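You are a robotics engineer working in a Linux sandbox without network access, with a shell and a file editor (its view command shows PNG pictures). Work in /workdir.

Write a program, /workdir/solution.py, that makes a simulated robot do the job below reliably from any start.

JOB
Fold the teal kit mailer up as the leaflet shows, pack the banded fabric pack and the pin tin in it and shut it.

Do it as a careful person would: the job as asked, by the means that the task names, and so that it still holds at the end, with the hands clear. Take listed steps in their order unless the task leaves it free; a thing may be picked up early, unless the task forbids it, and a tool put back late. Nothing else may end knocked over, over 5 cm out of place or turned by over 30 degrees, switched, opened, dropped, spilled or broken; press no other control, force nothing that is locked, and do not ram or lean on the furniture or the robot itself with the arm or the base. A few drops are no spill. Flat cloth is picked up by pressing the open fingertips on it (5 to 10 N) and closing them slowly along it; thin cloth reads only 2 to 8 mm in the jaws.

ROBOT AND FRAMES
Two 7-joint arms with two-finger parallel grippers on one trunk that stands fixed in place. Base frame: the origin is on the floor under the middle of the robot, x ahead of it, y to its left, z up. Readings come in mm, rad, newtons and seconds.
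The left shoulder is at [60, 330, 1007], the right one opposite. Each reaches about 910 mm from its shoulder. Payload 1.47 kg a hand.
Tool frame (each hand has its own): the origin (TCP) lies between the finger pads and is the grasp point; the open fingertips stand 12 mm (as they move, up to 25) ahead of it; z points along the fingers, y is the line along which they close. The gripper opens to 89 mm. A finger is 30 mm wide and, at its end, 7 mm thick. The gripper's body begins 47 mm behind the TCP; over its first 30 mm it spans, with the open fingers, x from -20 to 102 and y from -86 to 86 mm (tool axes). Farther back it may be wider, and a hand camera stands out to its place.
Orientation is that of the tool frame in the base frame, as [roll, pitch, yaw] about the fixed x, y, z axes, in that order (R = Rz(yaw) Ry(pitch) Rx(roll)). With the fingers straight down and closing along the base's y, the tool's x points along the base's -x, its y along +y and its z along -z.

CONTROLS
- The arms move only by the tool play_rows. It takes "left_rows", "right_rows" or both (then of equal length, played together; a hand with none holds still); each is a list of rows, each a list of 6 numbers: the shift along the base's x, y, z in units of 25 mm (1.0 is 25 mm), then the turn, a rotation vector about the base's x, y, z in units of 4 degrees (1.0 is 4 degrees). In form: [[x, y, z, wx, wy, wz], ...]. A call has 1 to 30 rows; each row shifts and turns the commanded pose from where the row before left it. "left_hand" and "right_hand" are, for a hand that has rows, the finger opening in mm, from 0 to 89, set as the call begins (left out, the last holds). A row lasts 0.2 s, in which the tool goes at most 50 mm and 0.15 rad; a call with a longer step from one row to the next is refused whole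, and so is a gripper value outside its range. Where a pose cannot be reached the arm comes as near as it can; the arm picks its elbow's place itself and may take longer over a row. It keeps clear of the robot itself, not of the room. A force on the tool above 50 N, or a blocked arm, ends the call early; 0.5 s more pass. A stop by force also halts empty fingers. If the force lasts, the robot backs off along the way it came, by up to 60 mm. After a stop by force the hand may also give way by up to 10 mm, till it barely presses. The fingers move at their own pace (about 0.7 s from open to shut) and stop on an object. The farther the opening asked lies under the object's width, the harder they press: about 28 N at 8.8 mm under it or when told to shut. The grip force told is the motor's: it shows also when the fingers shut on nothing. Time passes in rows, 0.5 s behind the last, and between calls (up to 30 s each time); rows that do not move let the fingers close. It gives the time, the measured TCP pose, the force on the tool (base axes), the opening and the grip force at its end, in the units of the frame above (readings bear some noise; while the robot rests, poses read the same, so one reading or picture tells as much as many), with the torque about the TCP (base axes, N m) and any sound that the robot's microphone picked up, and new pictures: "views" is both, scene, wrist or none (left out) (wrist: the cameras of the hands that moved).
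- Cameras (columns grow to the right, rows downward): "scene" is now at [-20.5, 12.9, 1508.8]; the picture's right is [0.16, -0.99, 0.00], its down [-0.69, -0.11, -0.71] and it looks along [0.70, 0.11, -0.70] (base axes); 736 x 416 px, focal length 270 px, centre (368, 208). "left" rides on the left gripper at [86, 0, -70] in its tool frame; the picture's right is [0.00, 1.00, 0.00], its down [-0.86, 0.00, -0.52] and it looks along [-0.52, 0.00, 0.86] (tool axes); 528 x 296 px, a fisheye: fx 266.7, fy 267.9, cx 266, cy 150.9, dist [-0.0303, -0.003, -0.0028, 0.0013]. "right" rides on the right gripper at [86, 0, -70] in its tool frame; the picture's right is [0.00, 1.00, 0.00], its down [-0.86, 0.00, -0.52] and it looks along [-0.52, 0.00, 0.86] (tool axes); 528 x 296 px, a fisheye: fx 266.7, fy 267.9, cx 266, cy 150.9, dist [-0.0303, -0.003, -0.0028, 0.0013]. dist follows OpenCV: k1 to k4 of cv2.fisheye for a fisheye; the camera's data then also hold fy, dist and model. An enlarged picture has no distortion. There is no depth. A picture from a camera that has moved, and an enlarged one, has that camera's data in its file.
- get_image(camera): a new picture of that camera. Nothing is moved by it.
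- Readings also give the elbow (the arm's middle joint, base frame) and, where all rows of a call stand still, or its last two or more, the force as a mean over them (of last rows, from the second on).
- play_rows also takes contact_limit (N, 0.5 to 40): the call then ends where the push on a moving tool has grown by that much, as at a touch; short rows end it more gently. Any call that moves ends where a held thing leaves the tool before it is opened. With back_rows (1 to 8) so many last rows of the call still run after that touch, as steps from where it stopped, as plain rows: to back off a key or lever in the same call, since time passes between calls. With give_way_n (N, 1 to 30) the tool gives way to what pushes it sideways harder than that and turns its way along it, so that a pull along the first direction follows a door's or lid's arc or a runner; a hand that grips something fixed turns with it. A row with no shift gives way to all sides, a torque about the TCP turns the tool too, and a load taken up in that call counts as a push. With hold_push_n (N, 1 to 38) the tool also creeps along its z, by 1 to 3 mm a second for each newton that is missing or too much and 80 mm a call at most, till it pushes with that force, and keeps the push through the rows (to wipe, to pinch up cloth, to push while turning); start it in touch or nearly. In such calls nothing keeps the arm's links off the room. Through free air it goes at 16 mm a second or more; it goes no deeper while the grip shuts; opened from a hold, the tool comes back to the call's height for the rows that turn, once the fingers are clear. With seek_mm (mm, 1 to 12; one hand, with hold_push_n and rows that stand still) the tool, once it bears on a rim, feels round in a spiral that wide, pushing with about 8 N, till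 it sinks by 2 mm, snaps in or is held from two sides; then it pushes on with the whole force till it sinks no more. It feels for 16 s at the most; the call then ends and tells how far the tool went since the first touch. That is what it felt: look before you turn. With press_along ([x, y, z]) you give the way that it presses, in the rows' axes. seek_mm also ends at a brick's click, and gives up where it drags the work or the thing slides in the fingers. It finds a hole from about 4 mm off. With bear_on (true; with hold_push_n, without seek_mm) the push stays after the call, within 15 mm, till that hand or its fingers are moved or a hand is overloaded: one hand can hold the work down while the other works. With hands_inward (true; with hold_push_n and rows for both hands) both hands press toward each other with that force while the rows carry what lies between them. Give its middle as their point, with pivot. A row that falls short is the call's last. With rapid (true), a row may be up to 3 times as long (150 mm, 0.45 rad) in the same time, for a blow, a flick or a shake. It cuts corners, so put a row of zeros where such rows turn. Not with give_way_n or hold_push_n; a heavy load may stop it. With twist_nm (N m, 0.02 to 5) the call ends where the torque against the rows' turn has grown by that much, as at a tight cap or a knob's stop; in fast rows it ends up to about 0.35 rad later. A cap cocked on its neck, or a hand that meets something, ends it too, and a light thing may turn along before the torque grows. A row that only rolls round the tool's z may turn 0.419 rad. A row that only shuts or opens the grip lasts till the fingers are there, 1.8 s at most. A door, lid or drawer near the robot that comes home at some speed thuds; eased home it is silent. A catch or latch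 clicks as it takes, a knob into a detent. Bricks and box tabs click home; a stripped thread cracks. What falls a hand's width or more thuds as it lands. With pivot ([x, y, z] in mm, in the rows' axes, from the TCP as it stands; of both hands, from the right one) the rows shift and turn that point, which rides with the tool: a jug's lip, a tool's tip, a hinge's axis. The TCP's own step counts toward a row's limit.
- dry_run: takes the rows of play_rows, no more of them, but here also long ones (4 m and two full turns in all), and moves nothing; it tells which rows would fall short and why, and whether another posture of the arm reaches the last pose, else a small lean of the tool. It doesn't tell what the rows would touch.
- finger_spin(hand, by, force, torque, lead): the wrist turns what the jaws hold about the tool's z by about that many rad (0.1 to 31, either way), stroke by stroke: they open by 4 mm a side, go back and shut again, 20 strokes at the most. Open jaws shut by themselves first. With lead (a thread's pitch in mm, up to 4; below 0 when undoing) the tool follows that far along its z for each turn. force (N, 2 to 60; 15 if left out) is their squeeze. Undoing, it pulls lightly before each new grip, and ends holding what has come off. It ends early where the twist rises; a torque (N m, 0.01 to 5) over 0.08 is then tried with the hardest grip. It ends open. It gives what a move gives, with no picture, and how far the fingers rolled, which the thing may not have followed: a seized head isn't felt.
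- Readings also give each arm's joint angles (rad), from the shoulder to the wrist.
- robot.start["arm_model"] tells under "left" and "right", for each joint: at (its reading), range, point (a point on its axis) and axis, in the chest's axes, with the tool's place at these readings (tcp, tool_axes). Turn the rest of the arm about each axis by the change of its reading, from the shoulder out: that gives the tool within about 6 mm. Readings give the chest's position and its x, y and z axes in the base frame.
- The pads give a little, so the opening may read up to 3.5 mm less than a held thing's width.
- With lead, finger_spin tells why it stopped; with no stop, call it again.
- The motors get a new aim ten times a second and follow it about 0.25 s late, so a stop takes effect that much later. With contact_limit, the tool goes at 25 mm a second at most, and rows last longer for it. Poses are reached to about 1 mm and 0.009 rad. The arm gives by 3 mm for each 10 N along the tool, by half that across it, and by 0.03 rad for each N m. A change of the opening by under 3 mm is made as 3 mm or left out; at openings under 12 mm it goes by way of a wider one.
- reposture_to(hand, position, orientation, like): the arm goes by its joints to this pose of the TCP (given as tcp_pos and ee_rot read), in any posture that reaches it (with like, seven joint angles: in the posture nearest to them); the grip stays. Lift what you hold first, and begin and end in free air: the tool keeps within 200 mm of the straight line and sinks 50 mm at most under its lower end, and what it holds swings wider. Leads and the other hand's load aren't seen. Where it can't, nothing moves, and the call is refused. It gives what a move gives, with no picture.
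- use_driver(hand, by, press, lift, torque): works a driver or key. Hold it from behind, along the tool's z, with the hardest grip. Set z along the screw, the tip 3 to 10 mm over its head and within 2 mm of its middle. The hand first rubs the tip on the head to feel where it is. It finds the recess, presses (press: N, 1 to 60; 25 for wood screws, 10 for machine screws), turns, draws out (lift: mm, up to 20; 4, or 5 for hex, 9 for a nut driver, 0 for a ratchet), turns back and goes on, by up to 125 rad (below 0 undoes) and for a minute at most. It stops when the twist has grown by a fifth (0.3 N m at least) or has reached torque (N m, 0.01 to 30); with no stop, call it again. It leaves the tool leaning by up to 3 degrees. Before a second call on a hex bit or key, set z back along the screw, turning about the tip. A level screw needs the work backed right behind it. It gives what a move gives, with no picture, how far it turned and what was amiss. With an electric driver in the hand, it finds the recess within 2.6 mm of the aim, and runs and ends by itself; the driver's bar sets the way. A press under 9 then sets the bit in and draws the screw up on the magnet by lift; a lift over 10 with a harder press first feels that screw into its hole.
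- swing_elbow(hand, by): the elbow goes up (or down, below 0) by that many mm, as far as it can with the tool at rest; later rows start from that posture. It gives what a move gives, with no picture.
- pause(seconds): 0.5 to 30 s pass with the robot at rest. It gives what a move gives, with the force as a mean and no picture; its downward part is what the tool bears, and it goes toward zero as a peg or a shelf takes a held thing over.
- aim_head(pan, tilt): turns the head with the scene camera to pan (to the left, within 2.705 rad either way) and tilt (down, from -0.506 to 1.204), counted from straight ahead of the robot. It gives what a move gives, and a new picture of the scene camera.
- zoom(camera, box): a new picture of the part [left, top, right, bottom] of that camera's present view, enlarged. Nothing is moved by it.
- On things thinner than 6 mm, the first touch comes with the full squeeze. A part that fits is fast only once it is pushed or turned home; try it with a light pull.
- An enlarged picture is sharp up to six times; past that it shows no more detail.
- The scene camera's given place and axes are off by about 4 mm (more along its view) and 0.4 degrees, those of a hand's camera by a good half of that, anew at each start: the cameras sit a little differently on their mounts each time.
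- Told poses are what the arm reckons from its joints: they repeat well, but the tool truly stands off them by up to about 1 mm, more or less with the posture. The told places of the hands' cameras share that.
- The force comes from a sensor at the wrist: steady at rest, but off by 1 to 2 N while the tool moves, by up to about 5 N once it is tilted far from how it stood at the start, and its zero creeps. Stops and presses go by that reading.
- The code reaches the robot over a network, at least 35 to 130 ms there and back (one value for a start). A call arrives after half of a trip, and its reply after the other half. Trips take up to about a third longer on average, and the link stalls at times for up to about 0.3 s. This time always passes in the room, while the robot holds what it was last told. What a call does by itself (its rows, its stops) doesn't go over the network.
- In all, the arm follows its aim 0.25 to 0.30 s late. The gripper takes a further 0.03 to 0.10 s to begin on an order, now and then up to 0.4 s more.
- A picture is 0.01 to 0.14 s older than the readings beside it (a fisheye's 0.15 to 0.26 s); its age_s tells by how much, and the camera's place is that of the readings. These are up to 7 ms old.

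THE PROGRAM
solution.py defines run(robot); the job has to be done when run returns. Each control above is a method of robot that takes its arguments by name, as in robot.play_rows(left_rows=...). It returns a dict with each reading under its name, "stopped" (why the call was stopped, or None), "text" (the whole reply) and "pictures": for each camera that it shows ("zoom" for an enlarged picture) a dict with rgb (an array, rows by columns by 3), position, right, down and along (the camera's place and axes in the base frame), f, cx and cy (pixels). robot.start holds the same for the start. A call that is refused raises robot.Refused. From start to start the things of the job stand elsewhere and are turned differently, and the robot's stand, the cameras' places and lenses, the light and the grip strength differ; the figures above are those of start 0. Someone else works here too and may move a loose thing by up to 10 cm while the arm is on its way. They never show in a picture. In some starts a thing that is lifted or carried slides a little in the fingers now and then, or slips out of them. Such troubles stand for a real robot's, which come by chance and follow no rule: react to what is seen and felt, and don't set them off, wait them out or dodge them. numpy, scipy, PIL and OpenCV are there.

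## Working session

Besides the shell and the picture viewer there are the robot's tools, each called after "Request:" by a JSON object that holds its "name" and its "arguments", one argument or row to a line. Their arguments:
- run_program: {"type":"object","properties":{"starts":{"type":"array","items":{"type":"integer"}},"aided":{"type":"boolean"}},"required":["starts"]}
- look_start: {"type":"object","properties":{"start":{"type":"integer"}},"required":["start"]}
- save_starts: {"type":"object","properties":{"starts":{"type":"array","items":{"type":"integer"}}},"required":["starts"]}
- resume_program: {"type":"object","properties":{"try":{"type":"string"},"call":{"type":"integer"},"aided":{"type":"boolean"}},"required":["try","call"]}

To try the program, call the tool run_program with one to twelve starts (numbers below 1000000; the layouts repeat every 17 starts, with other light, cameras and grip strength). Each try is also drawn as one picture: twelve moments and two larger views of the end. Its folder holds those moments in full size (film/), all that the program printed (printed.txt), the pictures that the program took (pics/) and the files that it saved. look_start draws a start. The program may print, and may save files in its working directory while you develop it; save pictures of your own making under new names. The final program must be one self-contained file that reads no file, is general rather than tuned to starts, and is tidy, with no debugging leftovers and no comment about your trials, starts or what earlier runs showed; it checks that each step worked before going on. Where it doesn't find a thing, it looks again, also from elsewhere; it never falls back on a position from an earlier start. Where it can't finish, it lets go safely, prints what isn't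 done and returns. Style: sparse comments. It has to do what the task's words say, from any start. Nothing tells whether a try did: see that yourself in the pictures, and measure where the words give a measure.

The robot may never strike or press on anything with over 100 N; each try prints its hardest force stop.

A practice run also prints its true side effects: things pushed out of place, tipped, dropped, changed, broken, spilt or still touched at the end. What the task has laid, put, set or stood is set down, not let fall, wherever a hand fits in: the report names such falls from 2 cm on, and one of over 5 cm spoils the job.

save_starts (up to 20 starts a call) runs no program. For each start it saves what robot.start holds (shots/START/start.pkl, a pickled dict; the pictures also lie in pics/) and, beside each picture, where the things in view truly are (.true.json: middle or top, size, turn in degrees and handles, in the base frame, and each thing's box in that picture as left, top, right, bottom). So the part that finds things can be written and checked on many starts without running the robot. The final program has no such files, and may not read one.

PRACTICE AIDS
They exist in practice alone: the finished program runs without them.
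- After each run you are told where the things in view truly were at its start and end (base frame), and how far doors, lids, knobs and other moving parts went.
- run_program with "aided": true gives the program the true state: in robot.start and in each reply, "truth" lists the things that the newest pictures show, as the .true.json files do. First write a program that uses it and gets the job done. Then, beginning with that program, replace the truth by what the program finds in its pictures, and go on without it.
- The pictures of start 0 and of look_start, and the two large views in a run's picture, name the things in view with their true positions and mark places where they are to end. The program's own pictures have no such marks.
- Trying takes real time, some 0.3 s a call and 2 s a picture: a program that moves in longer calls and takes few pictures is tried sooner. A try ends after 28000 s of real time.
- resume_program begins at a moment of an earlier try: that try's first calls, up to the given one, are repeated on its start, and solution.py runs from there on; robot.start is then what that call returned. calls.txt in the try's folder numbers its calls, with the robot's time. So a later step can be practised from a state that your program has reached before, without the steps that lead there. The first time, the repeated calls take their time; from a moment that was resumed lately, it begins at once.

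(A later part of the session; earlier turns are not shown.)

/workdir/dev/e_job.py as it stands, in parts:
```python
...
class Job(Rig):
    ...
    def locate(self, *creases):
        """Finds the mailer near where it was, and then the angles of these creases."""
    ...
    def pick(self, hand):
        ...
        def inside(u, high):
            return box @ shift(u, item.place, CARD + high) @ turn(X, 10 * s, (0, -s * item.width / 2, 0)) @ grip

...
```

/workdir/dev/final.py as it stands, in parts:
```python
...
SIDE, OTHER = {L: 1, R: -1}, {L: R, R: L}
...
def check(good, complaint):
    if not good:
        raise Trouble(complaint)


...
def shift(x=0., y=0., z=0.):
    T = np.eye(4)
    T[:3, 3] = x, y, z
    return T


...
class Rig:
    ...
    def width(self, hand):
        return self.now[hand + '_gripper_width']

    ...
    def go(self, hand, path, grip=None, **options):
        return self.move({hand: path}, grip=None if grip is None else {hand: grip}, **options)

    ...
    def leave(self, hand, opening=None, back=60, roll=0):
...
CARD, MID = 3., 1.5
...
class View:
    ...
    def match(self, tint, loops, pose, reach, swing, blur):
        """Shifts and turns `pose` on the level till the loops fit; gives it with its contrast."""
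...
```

```bash
cd /workdir/dev; cat c_vision.py d_poses.py
```

```text
# Seeing

def rim(outline, step=6):
    corners = np.array([(*p, 0) for p in outline], float)
    return np.concatenate([np.linspace(a, b, int(np.linalg.norm(b - a) / step) + 1, endpoint=False)
                           for a, b in zip(corners, np.roll(corners, -1, 0))])


def oblong(u0, u1, half, high=0):
    return rim(both([(u0, half), (u1, half)]), 4) + high * Z


# An ear's lower edge is left out, as it lines up with the side panel's.
RIMS = {name: np.array([p for p in rim(panel[3]) if 'ear' not in name or abs(p[0]) > 90]) for name, panel in PANELS.items()}
LETTERING = oblong(195.5, 211.5, 57)


def carried(name):
    return [name] + [n for child, panel in PANELS.items() if panel[0] == name for n in carried(child)]


def ramp(value, low, high):
    return np.clip((value - low) / (high - low), 0, 1)


def teal(r, g, b):
    return ramp((np.minimum(g, b) - r) / (np.minimum(g, b) + 12), .05, .3)


def dark(r, g, b):
    light = np.maximum(r, g)
    return 1 - ramp(light / np.median(light), .25, .65)


def pink(r, g, b):
    return ramp((np.minimum(r, b) - g) / (np.maximum(r, g) + 20), -.12, .12)


def label(r, g, b):
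    """High on the tin's white label, low on its gold rim."""
    low = np.minimum(r, b)
    grey, yellow = low / (np.maximum(r, g) + 10), (np.minimum(r, g) - b) / (g + 20)
    white = ramp(grey / np.median(grey), 1.05, 1.3) * ramp(low / np.median(low), .8, 1.25)
    return (white - ramp(yellow - np.median(yellow), .08, .25)) / 2


class View:
    def __init__(self, picture, correction=np.eye(4)):
        self.picture, self.eye = picture, apply(correction, picture['position'])
        self.axes = correction[:3, :3] @ np.transpose([picture[k] for k in ('right', 'down', 'along')])
        self.planes = cv2.split(picture['rgb'].astype(np.float32))

    def project(self, points):
        p, ray = self.picture, (points - self.eye) @ self.axes
        if p.get('model') == 'fisheye':
            off = np.hypot(ray[..., :1], ray[..., 1:2]) + 1e-9
            angle = np.arctan2(off, ray[..., 2:])
            scale = angle * np.polyval([*p['dist'][::-1], 1], angle ** 2) / off
        else:
            scale = 1 / np.maximum(ray[..., 2:], 1)
        return ray[..., :2] * scale * (p['f'], p.get('fy', p['f'])) + (p['cx'] - .5, p['cy'] - .5)

    def sample(self, image, points):
        return cv2.remap(image, self.project(points).astype(np.float32), None, cv2.INTER_LINEAR)

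    def slope(self, tint, blur, point):
        """The tint's gradient, blurred by `blur` mm at that point and scaled to 1 on a clean edge."""
        sigma = max(.8, blur * self.picture['f'] / np.linalg.norm(point - self.eye))
        image = cv2.GaussianBlur(tint(*self.planes).astype(np.float32), (0, 0), sigma)
        return np.dstack(np.gradient(image)[::-1]) * np.float32(2.5 * sigma)

    def contrast(self, slope, loops, shifts=np.zeros((1, 3))):
        """For each shift, how clearly the tint begins at these closed lines."""
        normals = []
        for loop in loops:
            q = self.project(loop)
            n = (np.roll(q, -1, 0) - np.roll(q, 1, 0))[:, ::-1] * (1, -1)
            normals.append(-np.sign((n * (q - q.mean(0))).sum()) * n / (np.linalg.norm(n, axis=1)[:, None] + 1e-6))
        return (self.sample(slope, np.concatenate(loops) + shifts[:, None]) * np.concatenate(normals)).sum(2).mean(1)

    def match(self, tint, loops, pose, reach, swing, blur):
        """Shifts and turns `pose` on the level till the loops fit; gives it with its contrast."""
        points = np.concatenate(loops)
        middle = points.mean(0)
        size = np.linalg.norm((points - middle)[:, :2], axis=1).mean()
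        while blur > .3:
            slope, notch = self.slope(tint, max(blur, 1.2), apply(pose, middle)), np.degrees(blur / size)
            steps = blur * np.arange(-(reach // blur), reach // blur + 1)
            shifts, found = np.array([(x, y, 0) for x in steps for y in steps]), []
            for angle in notch * np.arange(-(swing // notch), swing // notch + 1):
                turned = pose @ turn(Z, angle, middle)
                fit = self.contrast(slope, [apply(turned, loop) for loop in loops], shifts)
                found.append((fit.max(), shift(*shifts[fit.argmax()]) @ turned))
            fit, pose = max(found, key=lambda f: f[0])
            reach, swing, blur = 1.6 * blur, min(swing, 1.6 * notch), blur / 2
        return pose, fit

    def faces(self, box, folds, names=PANELS):
        """The rims of the panels' faces that are turned to the camera, in the box's frame."""
        poses = {name: panel_pose(name, folds) for name in names}
        return [apply(T, RIMS[name] + CARD * Z * (apply(inv(box @ T), self.eye)[2] > MID)) for name, T in poses.items()]

    def angle(self, box, folds, name):
        """The angle of a crease, by the rims of what it carries; that of the lid by its lettering."""
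        slope = self.slope(teal, 1.6, box[:3, 3])

        def fit(angle):
            bent = {**folds, name: angle}
            if name == 'lid':
                return -self.contrast(slope, [apply(box @ panel_pose(name, bent), LETTERING)])[0]
            return self.contrast(slope, [apply(box, face) for face in self.faces(box, bent, carried(name))])[0]

        return max(range(-10, 111), key=fit)

    def fits(self, box, folds):
        """Whether nothing teal sticks out of the outline that the mailer has with these folds."""
        outside = np.ones(self.planes[0].shape, np.uint8)
        for face in self.faces(box, folds):
            cv2.fillPoly(outside, [np.int32(self.project(apply(box, face)).round())], 0)
        pixel = np.linalg.norm(box[:3, 3] - self.eye) / self.picture['f']
        off = cv2.distanceTransform(outside, cv2.DIST_L2, 3) * pixel
        return np.sum((teal(*self.planes) > .7) & (off > 3.5) & (off < 15)) * pixel ** 2 < 150

    def table_edge(self):
        xs, ys = np.arange(280., 560), np.arange(-450., 450, 3)
        shade = np.log(self.sample(self.planes[0], np.stack(np.broadcast_arrays(xs[:, None], ys, TOP), -1)) + 5)
        rise = np.median(shade[6:] - shade[:-6], axis=1)
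        last = np.flatnonzero(rise > .4 * rise.max())[-1]
        return xs[last - 5 + np.argmax(rise[last - 5:last + 1])] + 3


# Hand poses in the box's frame

def front_push(angle, out=50):
    point = apply(panel_pose('front', {'front': angle}), (-HALF_DEEP - out, -45, 0))
    return tool(point, vec(.55, .65, -1), X, (15, 0, tip(0)))


def front_grip(hand, wall):
    grip = tool(vec(-HALF_DEEP - 45, 45, MID), vec(cos(22), -sin(22), 0), Y)
    return sided(panel_pose('front', {'front': wall}) @ grip, hand)


def wing_hold(back):
    slant = np.interp(back, [0, 38, 70], [-10, 12, 20])
    return panel_pose('lid', {'back': back}) @ tool(vec(190, 112, MID), vec(-sin(slant), -cos(slant), 0), -X)


def back_push(angle):
    wall = panel_pose('back', {'back': angle})
    off, lean, out = (np.interp(angle, [76, 135], k) for k in ([15, 50], [63, 55], [46, 38]))
    along = wall[:3, :3] @ vec(-cos(off) * cos(lean), -cos(off) * sin(lean), sin(off))
    return against(apply(wall, (HALF_DEEP + out, 66, 0)), -wall[:3, 2], along, X)


def ear_push(hand, end, angle):
    if end == 'back':
        wall, u = np.interp(angle, [-35, 20, 90, 155], [72, 88, 88, 76]), HALF_DEEP + np.interp(angle, [-30, 40], [28, 18])
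        along = vec(np.interp(angle, [-30, 0, 60, 155], [-.1, .1, .2, .35]), np.interp(angle, [60, 120], [-1.3, -.8]), -1)
    else:
        wall, u, along = 86, -HALF_DEEP - 22, vec(0, -.6, -1)
    ear = panel_pose(f'left {end} ear', {end: wall, f'left {end} ear': angle})
    point = apply(ear, (u, 85 + np.interp(angle, [0, 50, 100, 155], [36, 31, 36, 40]), 0))
    return sided(against(point, -ear[:3, 2], along, -X), hand)


def roll_push(hand, fold, opening=0):
    """Pose whose inward finger bears on the inner wall when the side's three creases add up to `fold`."""
    rolled = max(0, fold - 90) / 2
    wall = panel_pose('left inner', {'left outer': min(fold, 90), 'left top': rolled, 'left inner': rolled})
    out = np.interp(fold, [180, 245, 250, 270], [40, 55, 56, 50])
    point = apply(wall, (np.interp(fold, [30, 100], [-32, 0]), 158.2 + out, 0))
    lean = np.interp(fold, [20, 90, 180, 225], [50, 25, 18, 0])
    twist = np.interp(fold, [25, 90, 180, 215], [80, 20, 10, 0])
    T = (shift(*point) @ turn(Y, np.interp(fold, [18, 50], [-25, 0])) @ turn(X, -lean)
         @ tool(0 * Z, -Z, vec(-cos(twist), -sin(twist), 0), (0, -opening / 2, tip(opening))))
    finger = apply(T, np.minimum(FINGERTIP, (99, 0, 99)) + (0, -opening / 2, tip(opening) - tip(0)))
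    return sided(shift(*-wall[:3, 2] * ((finger - point) @ wall[:3, 2]).max()) @ T, hand)


def curl_push(hand, outer):
    """Open jaws round a side that has sprung back curled, with its outer wall at this angle."""
    return sided(panel_pose('left outer', {'left outer': outer - 90}) @ roll_push(L, 180, 54), hand)


def tuck_grip(hand, fold=0):
    grip = tool(vec(TUCK_CREASE + 5, 20, MID), vec(-cos(15), -sin(15), 0), Y, (15, 0, tip(0)))
    return sided(panel_pose('tuck', {'back': 89, 'tuck': fold}) @ grip, hand)


def wing_push(hand, angle):
    wing = panel_pose('left wing', {'back': 89, 'left wing': angle})
    point = apply(wing, (184, 77.3 + np.interp(angle, [0, 50, 100, 160], [34, 30, 32, 38]), 0))
    along = vec(np.interp(angle, [-15, 60, 160], [-.25, 0, .3]), -1, -.45)
    return sided(against(point, -wing[:3, 2], along, X), hand)


def lid_push(lid, back, lean, opening=54):
    """Open jaws astride the lid's edge, the far finger on the lid, `back` mm from the tuck flap's crease."""
    point = apply(panel_pose('lid', {'back': 89, 'lid': lid}), (TUCK_CREASE - back, 0, 0))
    return tool(point, vec(-sin(lean), 0, -cos(lean)), Y, (0, opening / 2, tip(opening)))


def flap_push(lid, tuck, opening=54):
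    """The same, with the near finger bending the tuck flap."""
    u, _, z = apply(panel_pose('tuck', {'tuck': tuck}), (TUCK_CREASE + 35, 0, 0))
    slope = np.degrees(np.arcsin(z / opening))
    return lid_push(lid, TUCK_CREASE - u + opening * cos(slope), 91 - lid - slope, opening)


def item_grip(width, along=vec(sin(9), 0, -cos(9))):
    T = tool(0 * Z, along, -X, tip(width) * Z)
    corners = [(x, y * (width / 2 + 4), tip(width)) for x in (-15, 15) for y in (-1, 1)]
    return shift(z=3.5 - apply(T, corners)[:, 2].min()) @ T
```

```bash
cd /workdir/dev; cat e_job.py
```

```text
# The job

Item = namedtuple('Item', 'name width depth place tint loops')
ITEMS = {L: Item('fabric pack', 52, 10, 32, pink, [oblong(-50, -19, 26, 18), oblong(19, 50, 26, 18)]),
         R: Item('pin tin', 42, 2, -38, label, [oblong(-27, 27, 17, 18)])}


class Job(Rig):
    def __init__(self, robot):
        super().__init__(robot)
        self.correction, self.folds, self.carrying = np.eye(4), {}, {}

    def look(self, point, half):
        """The scene camera's picture, enlarged to `half` mm on either side of the point."""
        frame = vec(*self.wide.picture['rgb'].shape[1::-1])
        size = frame * min(.5, half * self.wide.picture['f'] / np.linalg.norm(point - self.wide.eye) / frame[0])
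        middle = np.clip(self.wide.project(point), size, frame - size)
        reply = self.call('zoom', camera='scene', box=[round(float(k)) for k in (*middle - size, *middle + size)])
        return View(reply['pictures']['zoom'], self.correction)

    def views(self, point, half, hand):
        """Pictures of a place: from the head and, where that one won't do, from this hand."""
        yield self.look(point, half)
        was = self.aim[hand]
        self.go(hand, shift(*point + 300 * Z + 140 * was[:3, 0] - was[:3, 3]) @ was, may_stop=True)
        picture = self.call('get_image', camera=hand)['pictures'][hand]
        self.go(hand, was)
        yield View(picture)

    def stand_off(self, *hands):
        self.move({hand: shift(*vec(340, 470 * SIDE[hand], TOP + 260) - self.aim[hand][:3, 3]) @ self.aim[hand]
                   for hand in hands})

    def calibrate(self):
        """Corrects the scene camera's place by where it sees the fingertips."""
        for hand in SIDE:
            self.park(hand)
        picture = self.call('aim_head', pan=0., tilt=.87)['pictures']['scene']
        self.correction, self.wide = np.eye(4), View(picture)
        eye, tips, sights = self.wide.eye, [], []
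        spots = {hand: vec(490, 130 * s, TOP + 60) for hand, s in SIDE.items()}
        self.move({hand: tool(spots[hand], vec(0, -s, -1), s * np.cross(vec(0, -s, -1), spots[hand] - eye), tip(0) * Z)
                   for hand, s in SIDE.items()}, grip={L: 0, R: 0}, rest=2)
        for hand in SIDE:
            pose = self.pose(hand)
            face = 4.5 * np.sign(apply(inv(pose), eye)[1])
            finger = apply(pose, [(x, face, z) for z, x, _ in oblong(-12, tip(0), 15) if z > -12])
            error, fit = self.look(spots[hand], 170).match(dark, [finger], np.eye(4), 22, 0, 3)
            check(fit > .4, 'the fingertips are not seen')
            tips.append(finger.mean(0))
            sights.append(unit(apply(error, tips[-1]) - eye))

        def moved(p):
            return shift(*p[:3] * 5) @ turn(X, p[3] * .4, eye) @ turn(Y, p[4] * .4, eye) @ turn(Z, p[5] * .4, eye)

        self.correction = moved(least_squares(
            lambda p: np.r_[p, np.cross(sights, apply(inv(moved(p)), tips) - eye).ravel() / .4], np.zeros(6)).x)
        self.wide = View(picture, self.correction)
        self.move({hand: sided(tool(vec(400, 360, TOP + 240), -Z, X), hand) for hand in SIDE})
        self.stand_off(L, R)
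        self.edge = self.look(vec(450, 0, TOP), 600).table_edge()
        self.home = shift(np.clip(480, self.edge + 60, self.edge + 80), 0, TOP)

    def locate(self, *creases):
        """Finds the mailer near where it was, and then the angles of these creases."""
        for view in self.views(apply(self.box, (50, 0, 0)), 390, L if R in self.carrying else R):
            box, fit = view.match(teal, view.faces(self.box, self.folds), self.box, 120, 30, 8)
            if fit > .08:
                break
        else:
            raise Trouble('the mailer is not seen')
        loose = [name for wall in ('front', 'back', 'left outer', 'right outer') if self.folds.get(wall, 0) % 90
                 for name in carried(wall)]
        sure = [name for name in PANELS if name not in loose + carried('lid') * ('back' in self.folds)]
        self.view, (self.box, _) = view, view.match(teal, view.faces(box, self.folds, sure), box, 6, 2, 2)
        for name in creases:
            self.folds[name] = view.angle(self.box, self.folds, name)
        return self.box

    def confirm(self, folds, complaint):
        self.folds.update(folds)
        self.locate()
        lid = self.folds.get('lid', 0)
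        check(any(self.view.fits(self.box, {**self.folds, 'lid': lid - lean}) for lean in (0, 2, 4, 6)), complaint)

    def find_item(self, hand, guess=None):
        item, s = ITEMS[hand], SIDE[hand]
        if guess is not None:
            pose, fit = self.look(guess[:3, 3], 200).match(item.tint, item.loops, guess, 6, 6, 2)
            check(fit > .2, f'the {item.name} has been moved')
            return pose if (s * yaw(pose) - 10) % 360 < 180 else pose @ turn(Z, 180)
        self.stand_off(hand)
        middle = shift(580, 330 * s, TOP)
        for view in self.views(middle[:3, 3], 480, hand):
            pose, fit = view.match(item.tint, item.loops, middle, 250, 90, 5)
            if fit > .2:
                return self.find_item(hand, pose)
        raise Trouble(f'the {item.name} is not seen')

    def pick(self, hand):
        item = ITEMS[hand]
        self.park(hand, -90)
        pose, grip = self.find_item(hand), item_grip(item.width)
        self.go(hand, shift(z=110) @ pose @ grip, grip=item.width + 28)
        pose = self.find_item(hand, pose)
        self.go(hand, shift(z=24) @ pose @ grip, step=25)
        self.go(hand, pose @ grip, step=5, contact_limit=8)
        check(abs(self.grip(hand, item.width - 7) - item.width) < 4.5, f'the {item.name} is not in the fingers')
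        self.carrying[hand] = grip
        return grip

    def set_aside(self, hand):
        item, s = ITEMS[hand], SIDE[hand]
        high, grip = (100, self.carrying[hand]) if hand in self.carrying else (12, self.pick(hand))
        spot = shift(self.edge + 80, 470 * s, TOP) @ turn(Z, 60 * s) @ grip
        lifted = shift(z=high + (spot - self.aim[hand])[2, 3]) @ self.aim[hand]
        self.go(hand, [lifted, shift(z=high) @ spot, shift(z=12) @ spot], step=25)
        self.go(hand, shift(z=-1) @ spot, step=3, contact_limit=4, may_stop=True)
        check(self.width(hand) > item.width - 4.5, f'the {item.name} slipped out')
        del self.carrying[hand]
        self.leave(hand, item.width + 24, 100)

    def slide_blank(self):
        """Drags the flat blank under two fingertips till its front wall overhangs the table's edge."""
        goal, middle = shift(self.edge + 46, 0, TOP), vec(35, 0, 0)
        self.stand_off(L, R)
        view, guess = self.look(vec(560, 0, TOP), 560), shift(540, 0, TOP)
        self.box, _ = view.match(teal, view.faces(guess, {}), guess, 220, 180, 14)
        for _ in range(20):
            centre, off = apply(self.locate(), middle), yaw(goal @ inv(self.box))
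            way = apply(goal, middle) - centre
            if abs(off) < 3 and abs(way[0]) < 5 and abs(way[1]) < 15:
                break
            off = np.clip(off, -30, 30) * (np.linalg.norm(way) < 90)
            way *= min(1, 75 / np.linalg.norm(way))
            paths = {hand: [tool(centre + k * way + apply(turn(Z, k * off), s * 90 * Y) + (CARD + 1) * Z,
                                 vec(.35, -.3 * s, -1), X, 29 * Z) for k in np.linspace(-.3, 1.2, 7)]
                     for hand, s in SIDE.items()}
            self.move({hand: [shift(z=60) @ p[0], shift(z=4) @ p[0]] for hand, p in paths.items()}, grip={L: 0, R: 0})
            self.move({hand: self.aim[hand] for hand in SIDE}, rest=5, hold_push_n=8, press_along=[0, 0, -1])
            self.aim.update({hand: p[0] for hand, p in paths.items()})
            self.move({hand: p[1:] for hand, p in paths.items()}, step=10, may_stop=True,
                      hold_push_n=8, press_along=[0, 0, -1])
            self.ease({L: 40 * Z, R: 40 * Z})
            self.stand_off(L, R)
            self.box = shift(*way) @ turn(Z, off, centre) @ self.box
        else:
            raise Trouble('the blank does not follow the fingers')

    def hold_down(self, hand, pose, opening=0):
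        self.go(hand, [shift(z=70) @ pose, shift(z=5) @ pose], grip=opening)
        self.press(hand, 24, rest=7, bear_on=True)

    def fold_front(self):
        for hand in SIDE:
            self.park(hand)
        box = self.locate('front')
        self.hold_down(L, box @ tool(vec(22, 40, CARD), vec(0, -.5, -1), X, 27 * Z))
        first = self.folds['front'] - 30
        start = box @ front_push(first, 85)
        self.go(R, [shift(z=150) @ start, start], grip=0)
        self.go(R, [box @ front_push(a) for a in (first, *span(first, 125, 10))], step=15)
        self.press(R, 13, box[:3, :3] @ unit(X - Z), rest=12)
        self.wait(30)
        self.ease({R: box[:3, :3] @ vec(-14, 0, 14)})
        self.go(R, [box @ front_push(a) for a in span(125, 50, 10)], step=15)
        self.ease({L: 40 * Z, R: vec(-30, -20, 40)})
        for hand in SIDE:
            self.leave(hand)
        self.folds['front'] = 80
        self.locate('front')
        check(self.folds['front'] > 76, 'the front wall does not stand')

    def hold_front(self, hand, wall):
        """Takes the mailer by its front wall and brings it home, the wall at this angle."""
        self.park(hand, 90)
        pose = self.locate('front') @ front_grip(hand, self.folds['front'])
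        self.go(hand, [backed(pose, 130), backed(pose, 55)], grip=40)
        self.go(hand, pose, step=15)
        self.pinch(hand, 'front wall')
        self.go(hand, self.home @ front_grip(hand, wall), step=12)
        self.box = self.home
        return self.aim[hand]

    def pinch(self, hand, name):
        check(1.5 < self.grip(hand, 0) < 5, f'the {name} is not in the fingers')

    def raise_back(self):
        """Tips the blank so that the other hand gets at a lid wing, and swings the back wall up by it."""
        self.park(L, 140)
        home, hold = self.home, inv(self.home) @ self.hold_front(R, 83)

        def tipped(k):
            return home @ turn(X, 20 * k, (0, -220, 0))

        def wing(k):
            return tipped(k) @ turn(Y, 26 * k - 20, (-HALF_DEEP, 0, MID)) @ wing_hold(0)

        self.go(R, [tipped(k) @ hold for k in span(0, 1, .1)], step=10)
        self.go(L, [shift(-40, 0, 50) @ backed(wing(1), 110), backed(wing(1), 60)], grip=55)
        self.go(L, wing(1), step=15)
        self.pinch(L, 'lid wing')
        self.go(L, self.aim[L], grip=14, rest=3, may_stop=True)
        self.move({R: [tipped(k) @ hold for k in span(1, 0, .07)], L: [wing(k) for k in span(1, 0, .07)]}, step=20)
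        self.move({}, grip={L: 22, R: 40}, rest=3)
        base = home @ sided(tool(vec(5, 20, CARD), vec(.1, -.3, -1), Y, 28 * Z), R)
        self.go(R, [backed(self.aim[R], 70), shift(z=75) @ base])
        self.go(R, shift(-4, 0, 35) @ base, grip=0)
        self.go(R, shift(z=4) @ base, step=5)
        self.press(R, 15, bear_on=True)
        self.go(L, [home @ wing_hold(a) for a in (*span(33, 82, 5), *span(82, 42, 5))], step=15)
        self.ease({R: 90 * Z})
        self.hold_side(home)
        self.go(L, [home @ wing_hold(a) for a in span(42, 146, 5)], grip=14, step=15, rest=3)
        self.go(L, [home @ wing_hold(a) for a in span(146, 76, 5)], step=20)
        self.leave(L, 40, 80)
        self.leave(R)
        self.folds['back'] = 72
        self.locate('back')
        check(self.folds['back'] > 55, 'the back wall does not stand')

    def hold_side(self, box):
        self.hold_down(R, box @ sided(tool(vec(0, 175, CARD), vec(0, -.5, -1), Y, (tip(72) + 5) * Z), R), 72)

    def get_behind(self, box):
        start = box @ back_push(min(68, self.folds['back'] - 4))
        way_in = [shift(0, 120, 90) @ start, shift(0, 90, 0) @ start, start]
        self.go(L, way_in, grip=0, step=25)
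        return way_in[::-1]

    def crease_back(self):
        self.park(L)
        self.park(R, 90)
        box = self.locate('back')
        self.hold_side(box)
        way_out = self.get_behind(box)
        self.go(L, [box @ back_push(a) for a in span(68, 136, 7)], step=12)
        self.press(L, 26, rest=14)
        self.wait(30)
        self.ease({L: vec(8, 0, 24)})
        self.go(L, [box @ back_push(a) for a in span(125, 68, 7)] + way_out, step=15)
        self.leave(L, back=0)
        self.leave(R)
        self.locate('back')
        check(self.folds['back'] > 83, 'the back wall does not stand upright')

    def fold_ears(self, hand):
        box, ears = self.home, {f'{hand} back ear': 'back', f'{hand} front ear': 'front'}
        self.park(hand, 140)
        self.hold_front(OTHER[hand], 86)
        for name, end in ears.items():
            first = -35 if end == 'back' else -18
            start = box @ ear_push(hand, end, first)
            self.go(hand, [backed(start, 130), backed(start, 50)], grip=0)
            self.go(hand, start, step=20)
            self.go(hand, [box @ ear_push(hand, end, a) for a in span(first, 161, 9)], step=12, rest=8)
            self.go(hand, [box @ ear_push(hand, end, a) for a in span(161, 110, 15)], step=12)
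            self.go(hand, shift(0, SIDE[hand] * 30, 90) @ self.aim[hand], step=20)
            self.folds[name] = 85
        self.leave(hand)
        self.leave(OTHER[hand], 40, roll=90)
        self.locate('front', 'back', *ears)
        check(min(self.folds[name] for name in ears) > 70, f'the {hand} ears do not stay in')

    def lift_side(self, hand):
        """Catches a side's edge from below, where it overhangs the table, and bends it up."""
        box, holder, near = self.home, OTHER[hand], shift(self.edge + 8, 0, TOP)
        self.park(hand, -100)
        hold = self.hold_front(holder, 88)
        self.go(holder, near @ front_grip(holder, 88), step=15)
        start, out = near @ roll_push(hand, -5), shift(y=SIDE[hand] * 50)
        self.go(hand, [shift(z=120) @ out @ start, out @ start], grip=0)
        self.go(hand, start, step=20)
        self.go(hand, [near @ roll_push(hand, a) for a in span(-5, 20, 6)], step=15)
        self.move({holder: hold, hand: box @ roll_push(hand, 20)}, step=15)
        self.go(hand, [box @ roll_push(hand, a) for a in (*span(20, 92, 7), *span(92, 34, 12))], step=15)
        self.leave(hand, roll=-100)
        self.leave(holder, 40, roll=90)
        self.folds[hand + ' outer'] = 44
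        self.locate(hand + ' outer')
        check(self.folds[hand + ' outer'] > 34, f'the {hand} wall does not stay up')

    def roll_side(self, hand):
        box, holder, creases = self.home, OTHER[hand], [f'{hand} {name}' for name in ('outer', 'top', 'inner')]
        self.park(hand)
        self.hold_front(holder, 88)
        if hand == L:
            way_out = self.get_behind(box)
            self.go(L, [box @ back_push(a) for a in span(68, 93, 5)], step=8, rest=2)
            self.go(L, way_out, step=20)
            self.leave(L, back=0)
        self.park(hand, -100)
        if creases[1] in self.folds:
            start = box @ curl_push(hand, 34)
            self.go(hand, [shift(z=80) @ backed(start, 70), backed(start, 70)], grip=54)
            self.go(hand, [box @ curl_push(hand, a) for a in (34, *span(34, 90, 6))], step=10, may_stop=True)
        else:
            self.go(hand, backed(box @ roll_push(hand, 30), 70), grip=0)
            self.go(hand, [box @ roll_push(hand, a) for a in (30, *span(30, 92, 7))], step=15)
            self.go(hand, box @ roll_push(hand, 92, 54), grip=54, step=10)
            self.go(hand, [box @ roll_push(hand, a, 54) for a in span(92, 180, 8)], step=10)
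        self.folds.update(zip(creases, (42, 40, 60)))
        for fold, opening in ((205, 52), (225, 47), (240, 40), (250, 31)):
            self.go(hand, box @ roll_push(hand, fold, opening), grip=opening, step=4, may_stop=True)
        clicks = self.clicks
        self.go(hand, box @ roll_push(hand, 270, 10), grip=0, step=3, rest=4, may_stop=True)
        check(7 < self.width(hand) < 13, f'the {hand} wall does not roll over')
        self.press(hand, 32, rest=12, may_stop=True)
        self.grip(hand, 24)
        self.ease({hand: 75 * Z})
        top = box @ sided(tool(vec(0, 84, HIGH + CARD), -Z, -X, tip(0) * Z), hand)
        self.go(hand, shift(z=18) @ top, grip=0, rest=3)
        for newtons in (25, 33, 37):
            self.go(hand, shift(z=4) @ top, step=7)
            self.press(hand, newtons, rest=9)
            self.ease({hand: 20 * Z})
            if self.clicks - clicks > 1:
                break
        self.leave(hand, roll=-90)
        self.leave(holder, 40, roll=90)
        check(self.clicks - clicks > 1, f'the tabs of the {hand} wall do not click home')
        self.folds.update(dict.fromkeys((*creases, 'front', 'back'), 90))

    def pack(self, hand):
        item, s = ITEMS[hand], SIDE[hand]
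        grip = self.pick(hand)
        box = self.locate()

        def inside(u, high):
            return box @ shift(u, item.place, CARD + high) @ turn(X, 10 * s, (0, -s * item.width / 2, 0)) @ grip

        self.go(hand, shift(z=25) @ self.aim[hand], step=25)
        self.go(hand, [box @ shift(-10, s * 270, 25) @ turn(Z, s * 50) @ grip,
                       box @ shift(-12, s * 190, 95) @ turn(Z, s * 35) @ grip,
                       box @ shift(-12, item.place, 95) @ grip, inside(-10, 78)], step=30)
        # The pack is nearly as long as the box: nudging the lid with it lines the two up.
        self.go(hand, [inside(item.depth + 2, 76), inside(item.depth, 70)], step=6)
        self.go(hand, inside(item.depth, 14), step=5, contact_limit=6)
        self.go(hand, inside(item.depth, -3), step=2, contact_limit=3, may_stop=True)
        check(self.width(hand) > item.width - 4.5, f'the {item.name} slipped out')
        del self.carrying[hand]
        self.grip(hand, item.width + 7)
        self.go(hand, shift(*box[:3, :3] @ vec(-8, -s * 10, 60)) @ self.aim[hand], step=15)
        self.go(hand, shift(-25, 0, 60) @ self.aim[hand])
        self.leave(hand, back=30, roll=-90)

    def hold_tuck(self, hand, box):
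        hold = box @ tuck_grip(hand)
        self.park(hand, 90)
        self.go(hand, [shift(z=110) @ hold, backed(hold, 65)], grip=55)
        self.go(hand, hold, step=20)
        self.pinch(hand, 'tuck flap')
        self.go(hand, shift(z=-1.5) @ hold, rest=1)

    def fold_wing(self, hand):
        name = hand + ' wing'
        self.park(hand)
        box = self.locate()
        self.hold_tuck(OTHER[hand], box)
        start = box @ wing_push(hand, -18)
        self.go(hand, [backed(start, 130), backed(start, 50)], grip=0)
        self.go(hand, start, step=20)
        self.go(hand, [box @ wing_push(hand, a) for a in span(-18, 168, 9)], step=12, rest=3)
        self.wait(8)
        self.go(hand, [box @ wing_push(hand, a) for a in span(168, 72, 12)], step=12)
        self.leave(hand, back=100)
        self.leave(OTHER[hand], 55, roll=90)
        self.confirm({name: 95}, f'the {name} does not stay folded')

    def hold_rim(self, box):
        self.park(R)
        self.hold_down(R, box @ sided(against(vec(-8, 83, HIGH + CARD), Z, vec(0, -.9, -1), X), R))

    def fold_tuck(self):
        box = self.locate()
        self.hold_tuck(L, box)
        self.hold_rim(box)
        self.go(L, [box @ shift(z=-2) @ tuck_grip(L, a) for a in span(0, 106, 5)], step=15, rest=3)
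        self.go(L, [box @ shift(z=-1) @ tuck_grip(L, a) for a in span(106, 58, 8)], step=25)
        self.leave(L, 30, 90, roll=90)
        self.leave(R)
        self.confirm({'tuck': 50}, 'the tuck flap does not stay folded')

    def shut_lid(self):
        self.park(L, 90)
        box = self.locate()
        self.hold_rim(box)
        start = box @ lid_push(-6, 22, 10, 85)
        self.go(L, [shift(0, 60, 100) @ start, shift(z=70) @ start], grip=85)
        self.go(L, start, step=20)
        self.go(L, [box @ lid_push(a, 24, 10 + a / 4, 85) for a in span(-6, 35, 5)] + [box @ lid_push(50, 20, 20)], step=12)
        self.grip(L, 54)
        path = ([flap_push(np.interp(a, [60, 100, 114], [50, 52, 56]), a) for a in span(56, 114, 5)]
                + [flap_push(a, 114) for a in span(56, 69, 2)])
        self.go(L, [box @ pose for pose in path], step=6)
        self.go(L, [box @ lid_push(69 + 3 * k, 52 - 32 * k, 25 * k - 15) for k in span(0, 1, .15)], step=6, may_stop=True)
        self.go(L, [box @ lid_push(a, 20, 6) for a in span(72, 92, 2)], step=5, rest=2, may_stop=True)
        self.leave(L)
        self.leave(R)
        self.confirm({'lid': 90, 'tuck': 90}, 'the lid does not go in')
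        check(self.view.angle(self.box, self.folds, 'lid') > 86, 'the lid does not stay shut')

    def let_go(self):
        for hand in SIDE:
            with suppress(Trouble):
                if hand in self.carrying and self.width(hand) > ITEMS[hand].width - 4.5:
                    self.set_aside(hand)
                self.carrying.pop(hand, None)
                self.leave(hand, min(89, self.width(hand) + 16))

    def fetch(self):
        """Brings the mailer home by its front wall if it has strayed."""
        if self.folds.get('front', 0) > 60 and (gap(self.locate(), self.home) > 25 or abs(yaw(self.box)) > 8):
            hand = L if yaw(self.box) > 0 else R
            self.hold_front(hand, self.folds['front'])
            self.leave(hand, 40)

    def attempt(self, step, *args):
        for again in range(4):
            try:
                if again:
                    self.fetch()
                step(*args)
                return True
            except Trouble as trouble:
                print('Trouble:', trouble)
                self.let_go()
        return False


def run(robot):
    job = Job(robot)
    plan = [('find the table', job.calibrate),
            ('move the fabric pack aside', job.set_aside, L),
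            ('move the pin tin aside', job.set_aside, R),
            ('slide the blank to the edge', job.slide_blank),
            ('fold the front wall up', job.fold_front),
            ('fold the back wall up', job.raise_back),
            ('crease the back wall', job.crease_back),
            ('fold the right ears in', job.fold_ears, R),
            ('fold the left ears in', job.fold_ears, L),
            ('fold the left wall up', job.lift_side, L),
            ('roll the left wall over', job.roll_side, L),
            ('fold the right wall up', job.lift_side, R),
            ('roll the right wall over', job.roll_side, R),
            ('pack the fabric pack', job.pack, L),
            ('pack the pin tin', job.pack, R),
            ('fold the left wing', job.fold_wing, L),
            ('fold the right wing', job.fold_wing, R),
            ('fold the tuck flap', job.fold_tuck),
            ('shut the lid', job.shut_lid)]
    for i, (_, *step) in enumerate(plan):
        if not job.attempt(*step):
            print('Not done:', ', '.join(name for name, *_ in plan[i:]))
            return
    print('The mailer is folded, packed and shut.')
```

```bash
cd /workdir/dev; cat z_dev.py build.sh st.py sum.sh lg.sh ld.py
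```

```text
# ---- dev only
import time, traceback
np.set_printoptions(precision=1, suppress=True, linewidth=220)
TR = {}
def short(n):
    n = n.replace('teal kit mailer', '').strip() or 'base'
    for a, b in (('wall top', 'top'), (' wall', ''), ('lid wing', 'wing'), ('tuck flap', 'tuck'), ('banded fabric ', ''), ('pin ', '')): n = n.replace(a, b)
    return n
def abbr(n):
    w = n.split(); return ''.join(k[0] for k in w[:-1]) + w[-1][:3]
LOG = open('log.txt', 'w')
def log(*a):
    print(*a, file=LOG); LOG.flush()
_print = print
def print(*a, **k):
    if 'file' not in k: _print(*a, file=LOG)
    _print(*a, **k)
_call = Rig.call
def call(s, name, **a):
    s.n = getattr(s, 'n', 0) + 1
    q0 = {h: np.array(s.now[h + '_joint angles']) for h in SIDE}; p0 = {h: s.pose(h)[:3, 3].round() for h in SIDE}
    r = _call(s, name, **a)
    if r.get('truth'):
        s.seen = {short(t['name']): t for t in r['truth']}; TR.update(s.seen)
    if name in ('get_image', 'zoom', 'dry_run'): return r
    hs = [h for h in SIDE if h + '_rows' in a or a.get('hand') == h]
    ex = [l for l in r['text'].split('\n') if not l.startswith(('left_', 'right_', 'time', 'chest', 'head pan', 'left joints', 'right joints', 'taken'))]
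    ex = [e for e in ex if "changed by as much" not in e and "still press" not in e]
    who = [f.name for f in traceback.extract_stack() if f.name not in ('call', 'move', 'go', 'attempt', 'run', '<module>', 'wrapped')][-2:]
    if name == 'reposture_to':
        dq = np.array(r[a['hand'] + '_joint angles']) - q0[a['hand']]
        if abs(dq[:6]).max() > .8: ex.append(f"dq {dq} from {p0[a['hand']]}")
    log(f"#{s.n} t{r['time']:.0f} {'.'.join(who)} " + ' '.join(f"{h[0]} p{s.pose(h)[:3,3].round()} F{s.force(h).round()} w{s.width(h)}" for h in hs), ('  !! ' + ' | '.join(ex)[:200]) if ex else '')
    return r
Rig.call = call
def true_box():
    m = TR['base']
    return shift(*m['centre'][:2], 740) @ turn(Z, m['yaw'] + 90)
def state(s):
    return ' '.join(f"{abbr(n)}={round(t['now'])}" for n, t in sorted(getattr(s, 'seen', {}).items()) if 'now' in t and abs(t['now']) > 1.5)
_match = View.match
def match(s, tint, loops, pose, reach, swing, blur):
    t = time.process_time(); r = _match(s, tint, loops, pose, reach, swing, blur)
    log(f'   = match {tint.__name__} reach {reach} -> {r[0][:3, 3]} yaw {yaw(r[0]):.1f} fit {r[1]:.3f} ({time.process_time() - t:.1f}s)')
    return r
View.match = match
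_locate = Job.locate
def locate(s, *creases):
    b = _locate(s, *creases)
    est = ' '.join(f'{abbr(n)}={s.folds[n]}' for n in creases)
    err = f'err {(b - true_box())[:2, 3]} {yaw(b @ inv(true_box())):.1f}' if 'base' in TR else ''
    log(f'   > #{s.n} box {b[:2, 3]} {yaw(b):.1f} {err} est {est} | {state(s)}')
    return b
Job.locate = locate
_find = Job.find_item
def find_item(s, hand, *a, **k):
    p = _find(s, hand, *a, **k); t = TR.get('pack' if hand == L else 'tin')
    log(f'   > #{s.n} {ITEMS[hand].name} {p[:2, 3]} {yaw(p):.1f}', f"err {p[:2, 3] - t['centre'][:2]} {(yaw(p) - t['yaw'] + 90) % 180 - 90:.1f}" if t else '')
    return p
Job.find_item = find_item
from PIL import Image
def peek(s, name=None, half=160, cam=None, at=(0, 0, 40)):
    pic = s.call('get_image', camera=cam)['pictures'][cam] if cam else s.look(apply(s.box, at), half).picture
    if name: Image.fromarray(pic['rgb']).save(name + '.png')
    b = TR['base']; log(f"   > #{s.n} {name or ''} true {b['centre']} {b['yaw'] + 90} tilt {b['tilt']} | {state(s)}")
Job.peek = peek
def full(s, name='', pts=((-56, 20, 40), (56, 20, 50), (0, 84, 64)), half=25):
    seen = {}
    for p in pts:
        s.look(apply(s.box, p), half); seen.update(s.seen)
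    s.seen = seen; b = TR.get('base', {})
    log(f"   > #{s.n} {name} {b.get('centre')} {b.get('yaw', 0) + 90} | " + ' '.join(f"{abbr(n)}={t['now']:.1f}" for n, t in sorted(seen.items()) if 'now' in t))
Job.full = full
def restore(s, d):
    s.correction, s.edge, s.box, s.folds = np.array(d['correction']), d['edge'], np.array(d['box']), d['folds']
    s.home = shift(np.clip(480, s.edge + 60, s.edge + 80), 0, TOP)
    s.wide = View(s.call('get_image', camera='scene')['pictures']['scene'], s.correction)
    return s
_attempt = Job.attempt
def attempt(s, step, *args):
    global START
    if START:
        if (step.__name__, *args) != START[0]: return True
        restore(s, START[1]); START = None
    log(f'== #{getattr(s, "n", 0)} {step.__name__} {args}')
    if hasattr(s, 'edge'):
        log('STATE', (getattr(s, 'n', 0), (step.__name__, *args), dict(correction=s.correction.round(5).tolist(), edge=float(s.edge), box=getattr(s, 'box', s.home).round(4).tolist(), folds={k: int(v) for k, v in s.folds.items()})))
    if STOP in (step.__name__, (step.__name__, *args)): raise Stop
    return _attempt(s, step, *args)
Job.attempt = attempt
class Stop(Exception): pass
STOP, START = None, None
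_run = run
def run(robot):
    try: _run(robot)
    except Stop: pass
#!/bin/bash
# build.sh final | build.sh [extra dev lines]
cd /workdir/dev
cat a_motion.py b_blank.py c_vision.py d_poses.py e_job.py > final.py
if [ "$1" == final ]; then cp final.py ../solution.py; else { cat final.py z_dev.py; echo "$1"; } > ../solution.py; fi
python3 -m py_compile ../solution.py && rm -rf ../__pycache__
# st.py run step [arg] -> prints "START=..." and the call number on stderr
import sys,ast
run,key=sys.argv[1],tuple(sys.argv[2:])
for l in open(f'/workdir/runs/{run}/log.txt'):
    if l.startswith('STATE'):
        n,k,d=ast.literal_eval(l[6:])
        if k==key: print(f'START={(k,d)!r}'); print('resume at call',n,'(+offset if that run was itself resumed)',file=sys.stderr); break
#!/bin/bash
# sum.sh run [pattern]
for d in /workdir/runs/$1*; do echo "--- $(basename $d)"; grep -E "${2:-^==|   >|!!|Trouble}" $d/log.txt | sed 's/; the commanded.*//; s/approached as far as the arm can//' | awk '/^==/{h=$2" "$3 $4 $5; next} {print substr(h" "$0,1,210); h="  "}' ; done
#!/bin/bash
# lg.sh run first_call last_call
awk -v a=$2 -v b=$3 '{if (match($0,/^#[0-9]+/)) n=substr($0,2,RLENGTH-1)+0} n>=a && n<=b' /workdir/runs/$1/log.txt | grep -v "STATE\|= match" | sed 's/_run_code.//; s/  !! stops so far: [0-9], the hardest at [0-9]* N//; s/; the commanded.*//; s/[lr][bf]ear=90 //g; s/[lr]out=90 //g; s/\.\([] ]\)/\1/g; s/  */ /g; s/-0\([] ]\)/0\1/g; s/\[ /[/g' | cut -c1-${4:-170}
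from final import *
import json,pickle,glob
from PIL import Image
np.set_printoptions(precision=1, suppress=True, linewidth=220)
def load(f):
    f=f[:-4] if f.endswith('.png') else f
    p=json.load(open(f+'.json')); p['rgb']=np.array(Image.open(f+'.png').convert('RGB')); return p
def pics(run): return sorted(glob.glob(f'/workdir/runs/{run}/pics/*.png'))
def truth(f): return {t['name']:t for t in json.load(open(f[:-4]+'.true.json'))['things']}
def draw(v,loops,im=None,col=(255,0,0)):
    im=v.picture['rgb'].copy() if im is None else im
    for l in loops: cv2.polylines(im,[np.round(v.project(l)*16).astype(np.int32)],True,col,1,cv2.LINE_AA,4)
    return im
def calib(run):
    fs=[f for f in pics(run) if 'zoom' in f][:2]
    tips,sights=[],[]
    for f,(hand,s) in zip(fs,SIDE.items()):
        v=View(load(f)); eye=v.eye; spot=vec(490,130*s,TOP+60)
        pose=tool(spot, vec(0, -s, -1), s * np.cross(vec(0, -s, -1), spot - eye), tip(0) * Z)
        face = 4.5 * np.sign(apply(inv(pose), eye)[1])
        finger = apply(pose, [(x, face, z) for z, x, _ in oblong(-12, tip(0), 15) if z > -12])
        error, fit = v.match(dark, [finger], np.eye(4), 22, 0, 3)
        calib.info=getattr(calib,'info','')+f'{error[:2,3]} {fit:.2f} '
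        tips.append(finger.mean(0)); sights.append(unit(apply(error, tips[-1]) - eye))
    def moved(p):
        return shift(*p[:3] * 5) @ turn(X, p[3] * .4, eye) @ turn(Y, p[4] * .4, eye) @ turn(Z, p[5] * .4, eye)
    p=least_squares(lambda p: np.r_[p, np.cross(sights, apply(inv(moved(p)), tips) - eye).ravel() / .4], np.zeros(6)).x
    calib.info+=f'p {p}'
    return moved(p)
def zoom_of(run,n):
    ns=[int(l.split()[0]) for l in open(f'/workdir/runs/{run}/calls.txt') if l.split()[-1]=='zoom']
    return [f for f in pics(run) if 'zoom' in f][ns.index(n)]
def fitbox(v,box,folds,creases):
    folds=dict(folds)
    box, fit = v.match(teal, v.faces(box, folds), box, 120, 30, 8)
    loose = [name for wall in ('front', 'back') if folds.get(wall, 90) != 90 for name in carried(wall)]
    sure = [name for name in PANELS if name not in loose + carried('lid') * ('back' in folds)]
    box, f2 = v.match(teal, v.faces(box, folds, sure), box, 6, 2, 2)
    for name in creases: folds[name] = v.angle(box, folds, name)
    print(box[:2,3],round(yaw(box),1),round(fit,3),round(f2,3),{n:int(folds[n]) for n in creases})
    return box,folds
import ast
def state_of(run,n):
    out=None
    for l in open(f'/workdir/runs/{run}/log.txt'):
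        if l.startswith('STATE'):
            m,k,d=ast.literal_eval(l[6:])
            if m<n: out=d
    return out
def case(run,n,**more):
    d=state_of(run,n); v=View(load(zoom_of(run,n)),np.array(d['correction']))
    l=[l for l in open(f'/workdir/runs/{run}/log.txt') if f'> #{n} box' in l][0]
    x,y=map(float,l.split('[')[1].split(']')[0].split()); a=float(l.split(']')[1].split()[0])
    return v,shift(x,y,TOP)@turn(Z,a),{**d['folds'],**{k.replace('_',' '):x for k,x in more.items()}}
def crop(v,box,im=None,at=(20,0,80),w=130,h=150,k=2):
    im=v.picture['rgb'] if im is None else im
    c=v.project(apply(box,at)).astype(int); im=np.pad(im,((h,h),(w,w),(0,0)))
    return cv2.resize(im[c[1]:c[1]+2*h,c[0]:c[0]+2*w],None,fx=k,fy=k,interpolation=cv2.INTER_CUBIC)
def sheet(ims,cols,out='/tmp/m.png'):
    ims=ims+[ims[0]*0]*(-len(ims)%cols)
    Image.fromarray(np.vstack([np.hstack(ims[i:i+cols]) for i in range(0,len(ims),cols)])).save(out)
```

```bash
cd /workdir/dev; python3 - <<'EOF'
s=open('e_job.py').read()
s=s.replace("""    def pack(self, hand):
        item, s = ITEMS[hand], SIDE[hand]
        grip = self.pick(hand)
        box = self.locate()
""","""    def packed(self, item):
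        floor = self.locate() @ shift(z=CARD)
        return self.view.match(item.tint, item.loops, floor, 55, 90, 4)[1] > .26

    def pack(self, hand):
        item, s = ITEMS[hand], SIDE[hand]
        if self.retrying and self.packed(item):
            return
        grip = self.pick(hand)
        box = self.locate()
""")
s=s.replace("""        self.go(hand, inside(item.depth, 14), step=5, contact_limit=6)
        self.go(hand, inside(item.depth, -3), step=2, contact_limit=3, may_stop=True)
        check(self.width(hand) > item.width - 4.5, f'the {item.name} slipped out')
""","""        if not self.go(hand, inside(item.depth, 14), step=5, contact_limit=6, may_stop=True):
            self.go(hand, inside(item.depth, -3), step=2, contact_limit=3, may_stop=True)
        check(self.width(hand) > item.width - 4.5, f'the {item.name} slipped out')
        check((self.aim[hand] - inside(0, 25))[2, 3] < 0, f'the {item.name} does not go in')
""")
s=s.replace("""        self.leave(hand, back=30, roll=-90)

""","""        self.leave(hand, back=30, roll=-90)
        check(self.packed(item), f'the {item.name} is not seen in the box')

""")
s=s.replace("""        for again in range(4):
            try:
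                if again:
""","""        for self.retrying in (False, True, True, True):
            try:
                if self.retrying:
""")
s=s.replace("self.correction, self.folds, self.carrying = np.eye(4), {}, {}","self.correction, self.folds, self.carrying, self.retrying = np.eye(4), {}, {}, False")
open('e_job.py','w').write(s)
EOF
./build.sh ""
```

```text
(no output)
```

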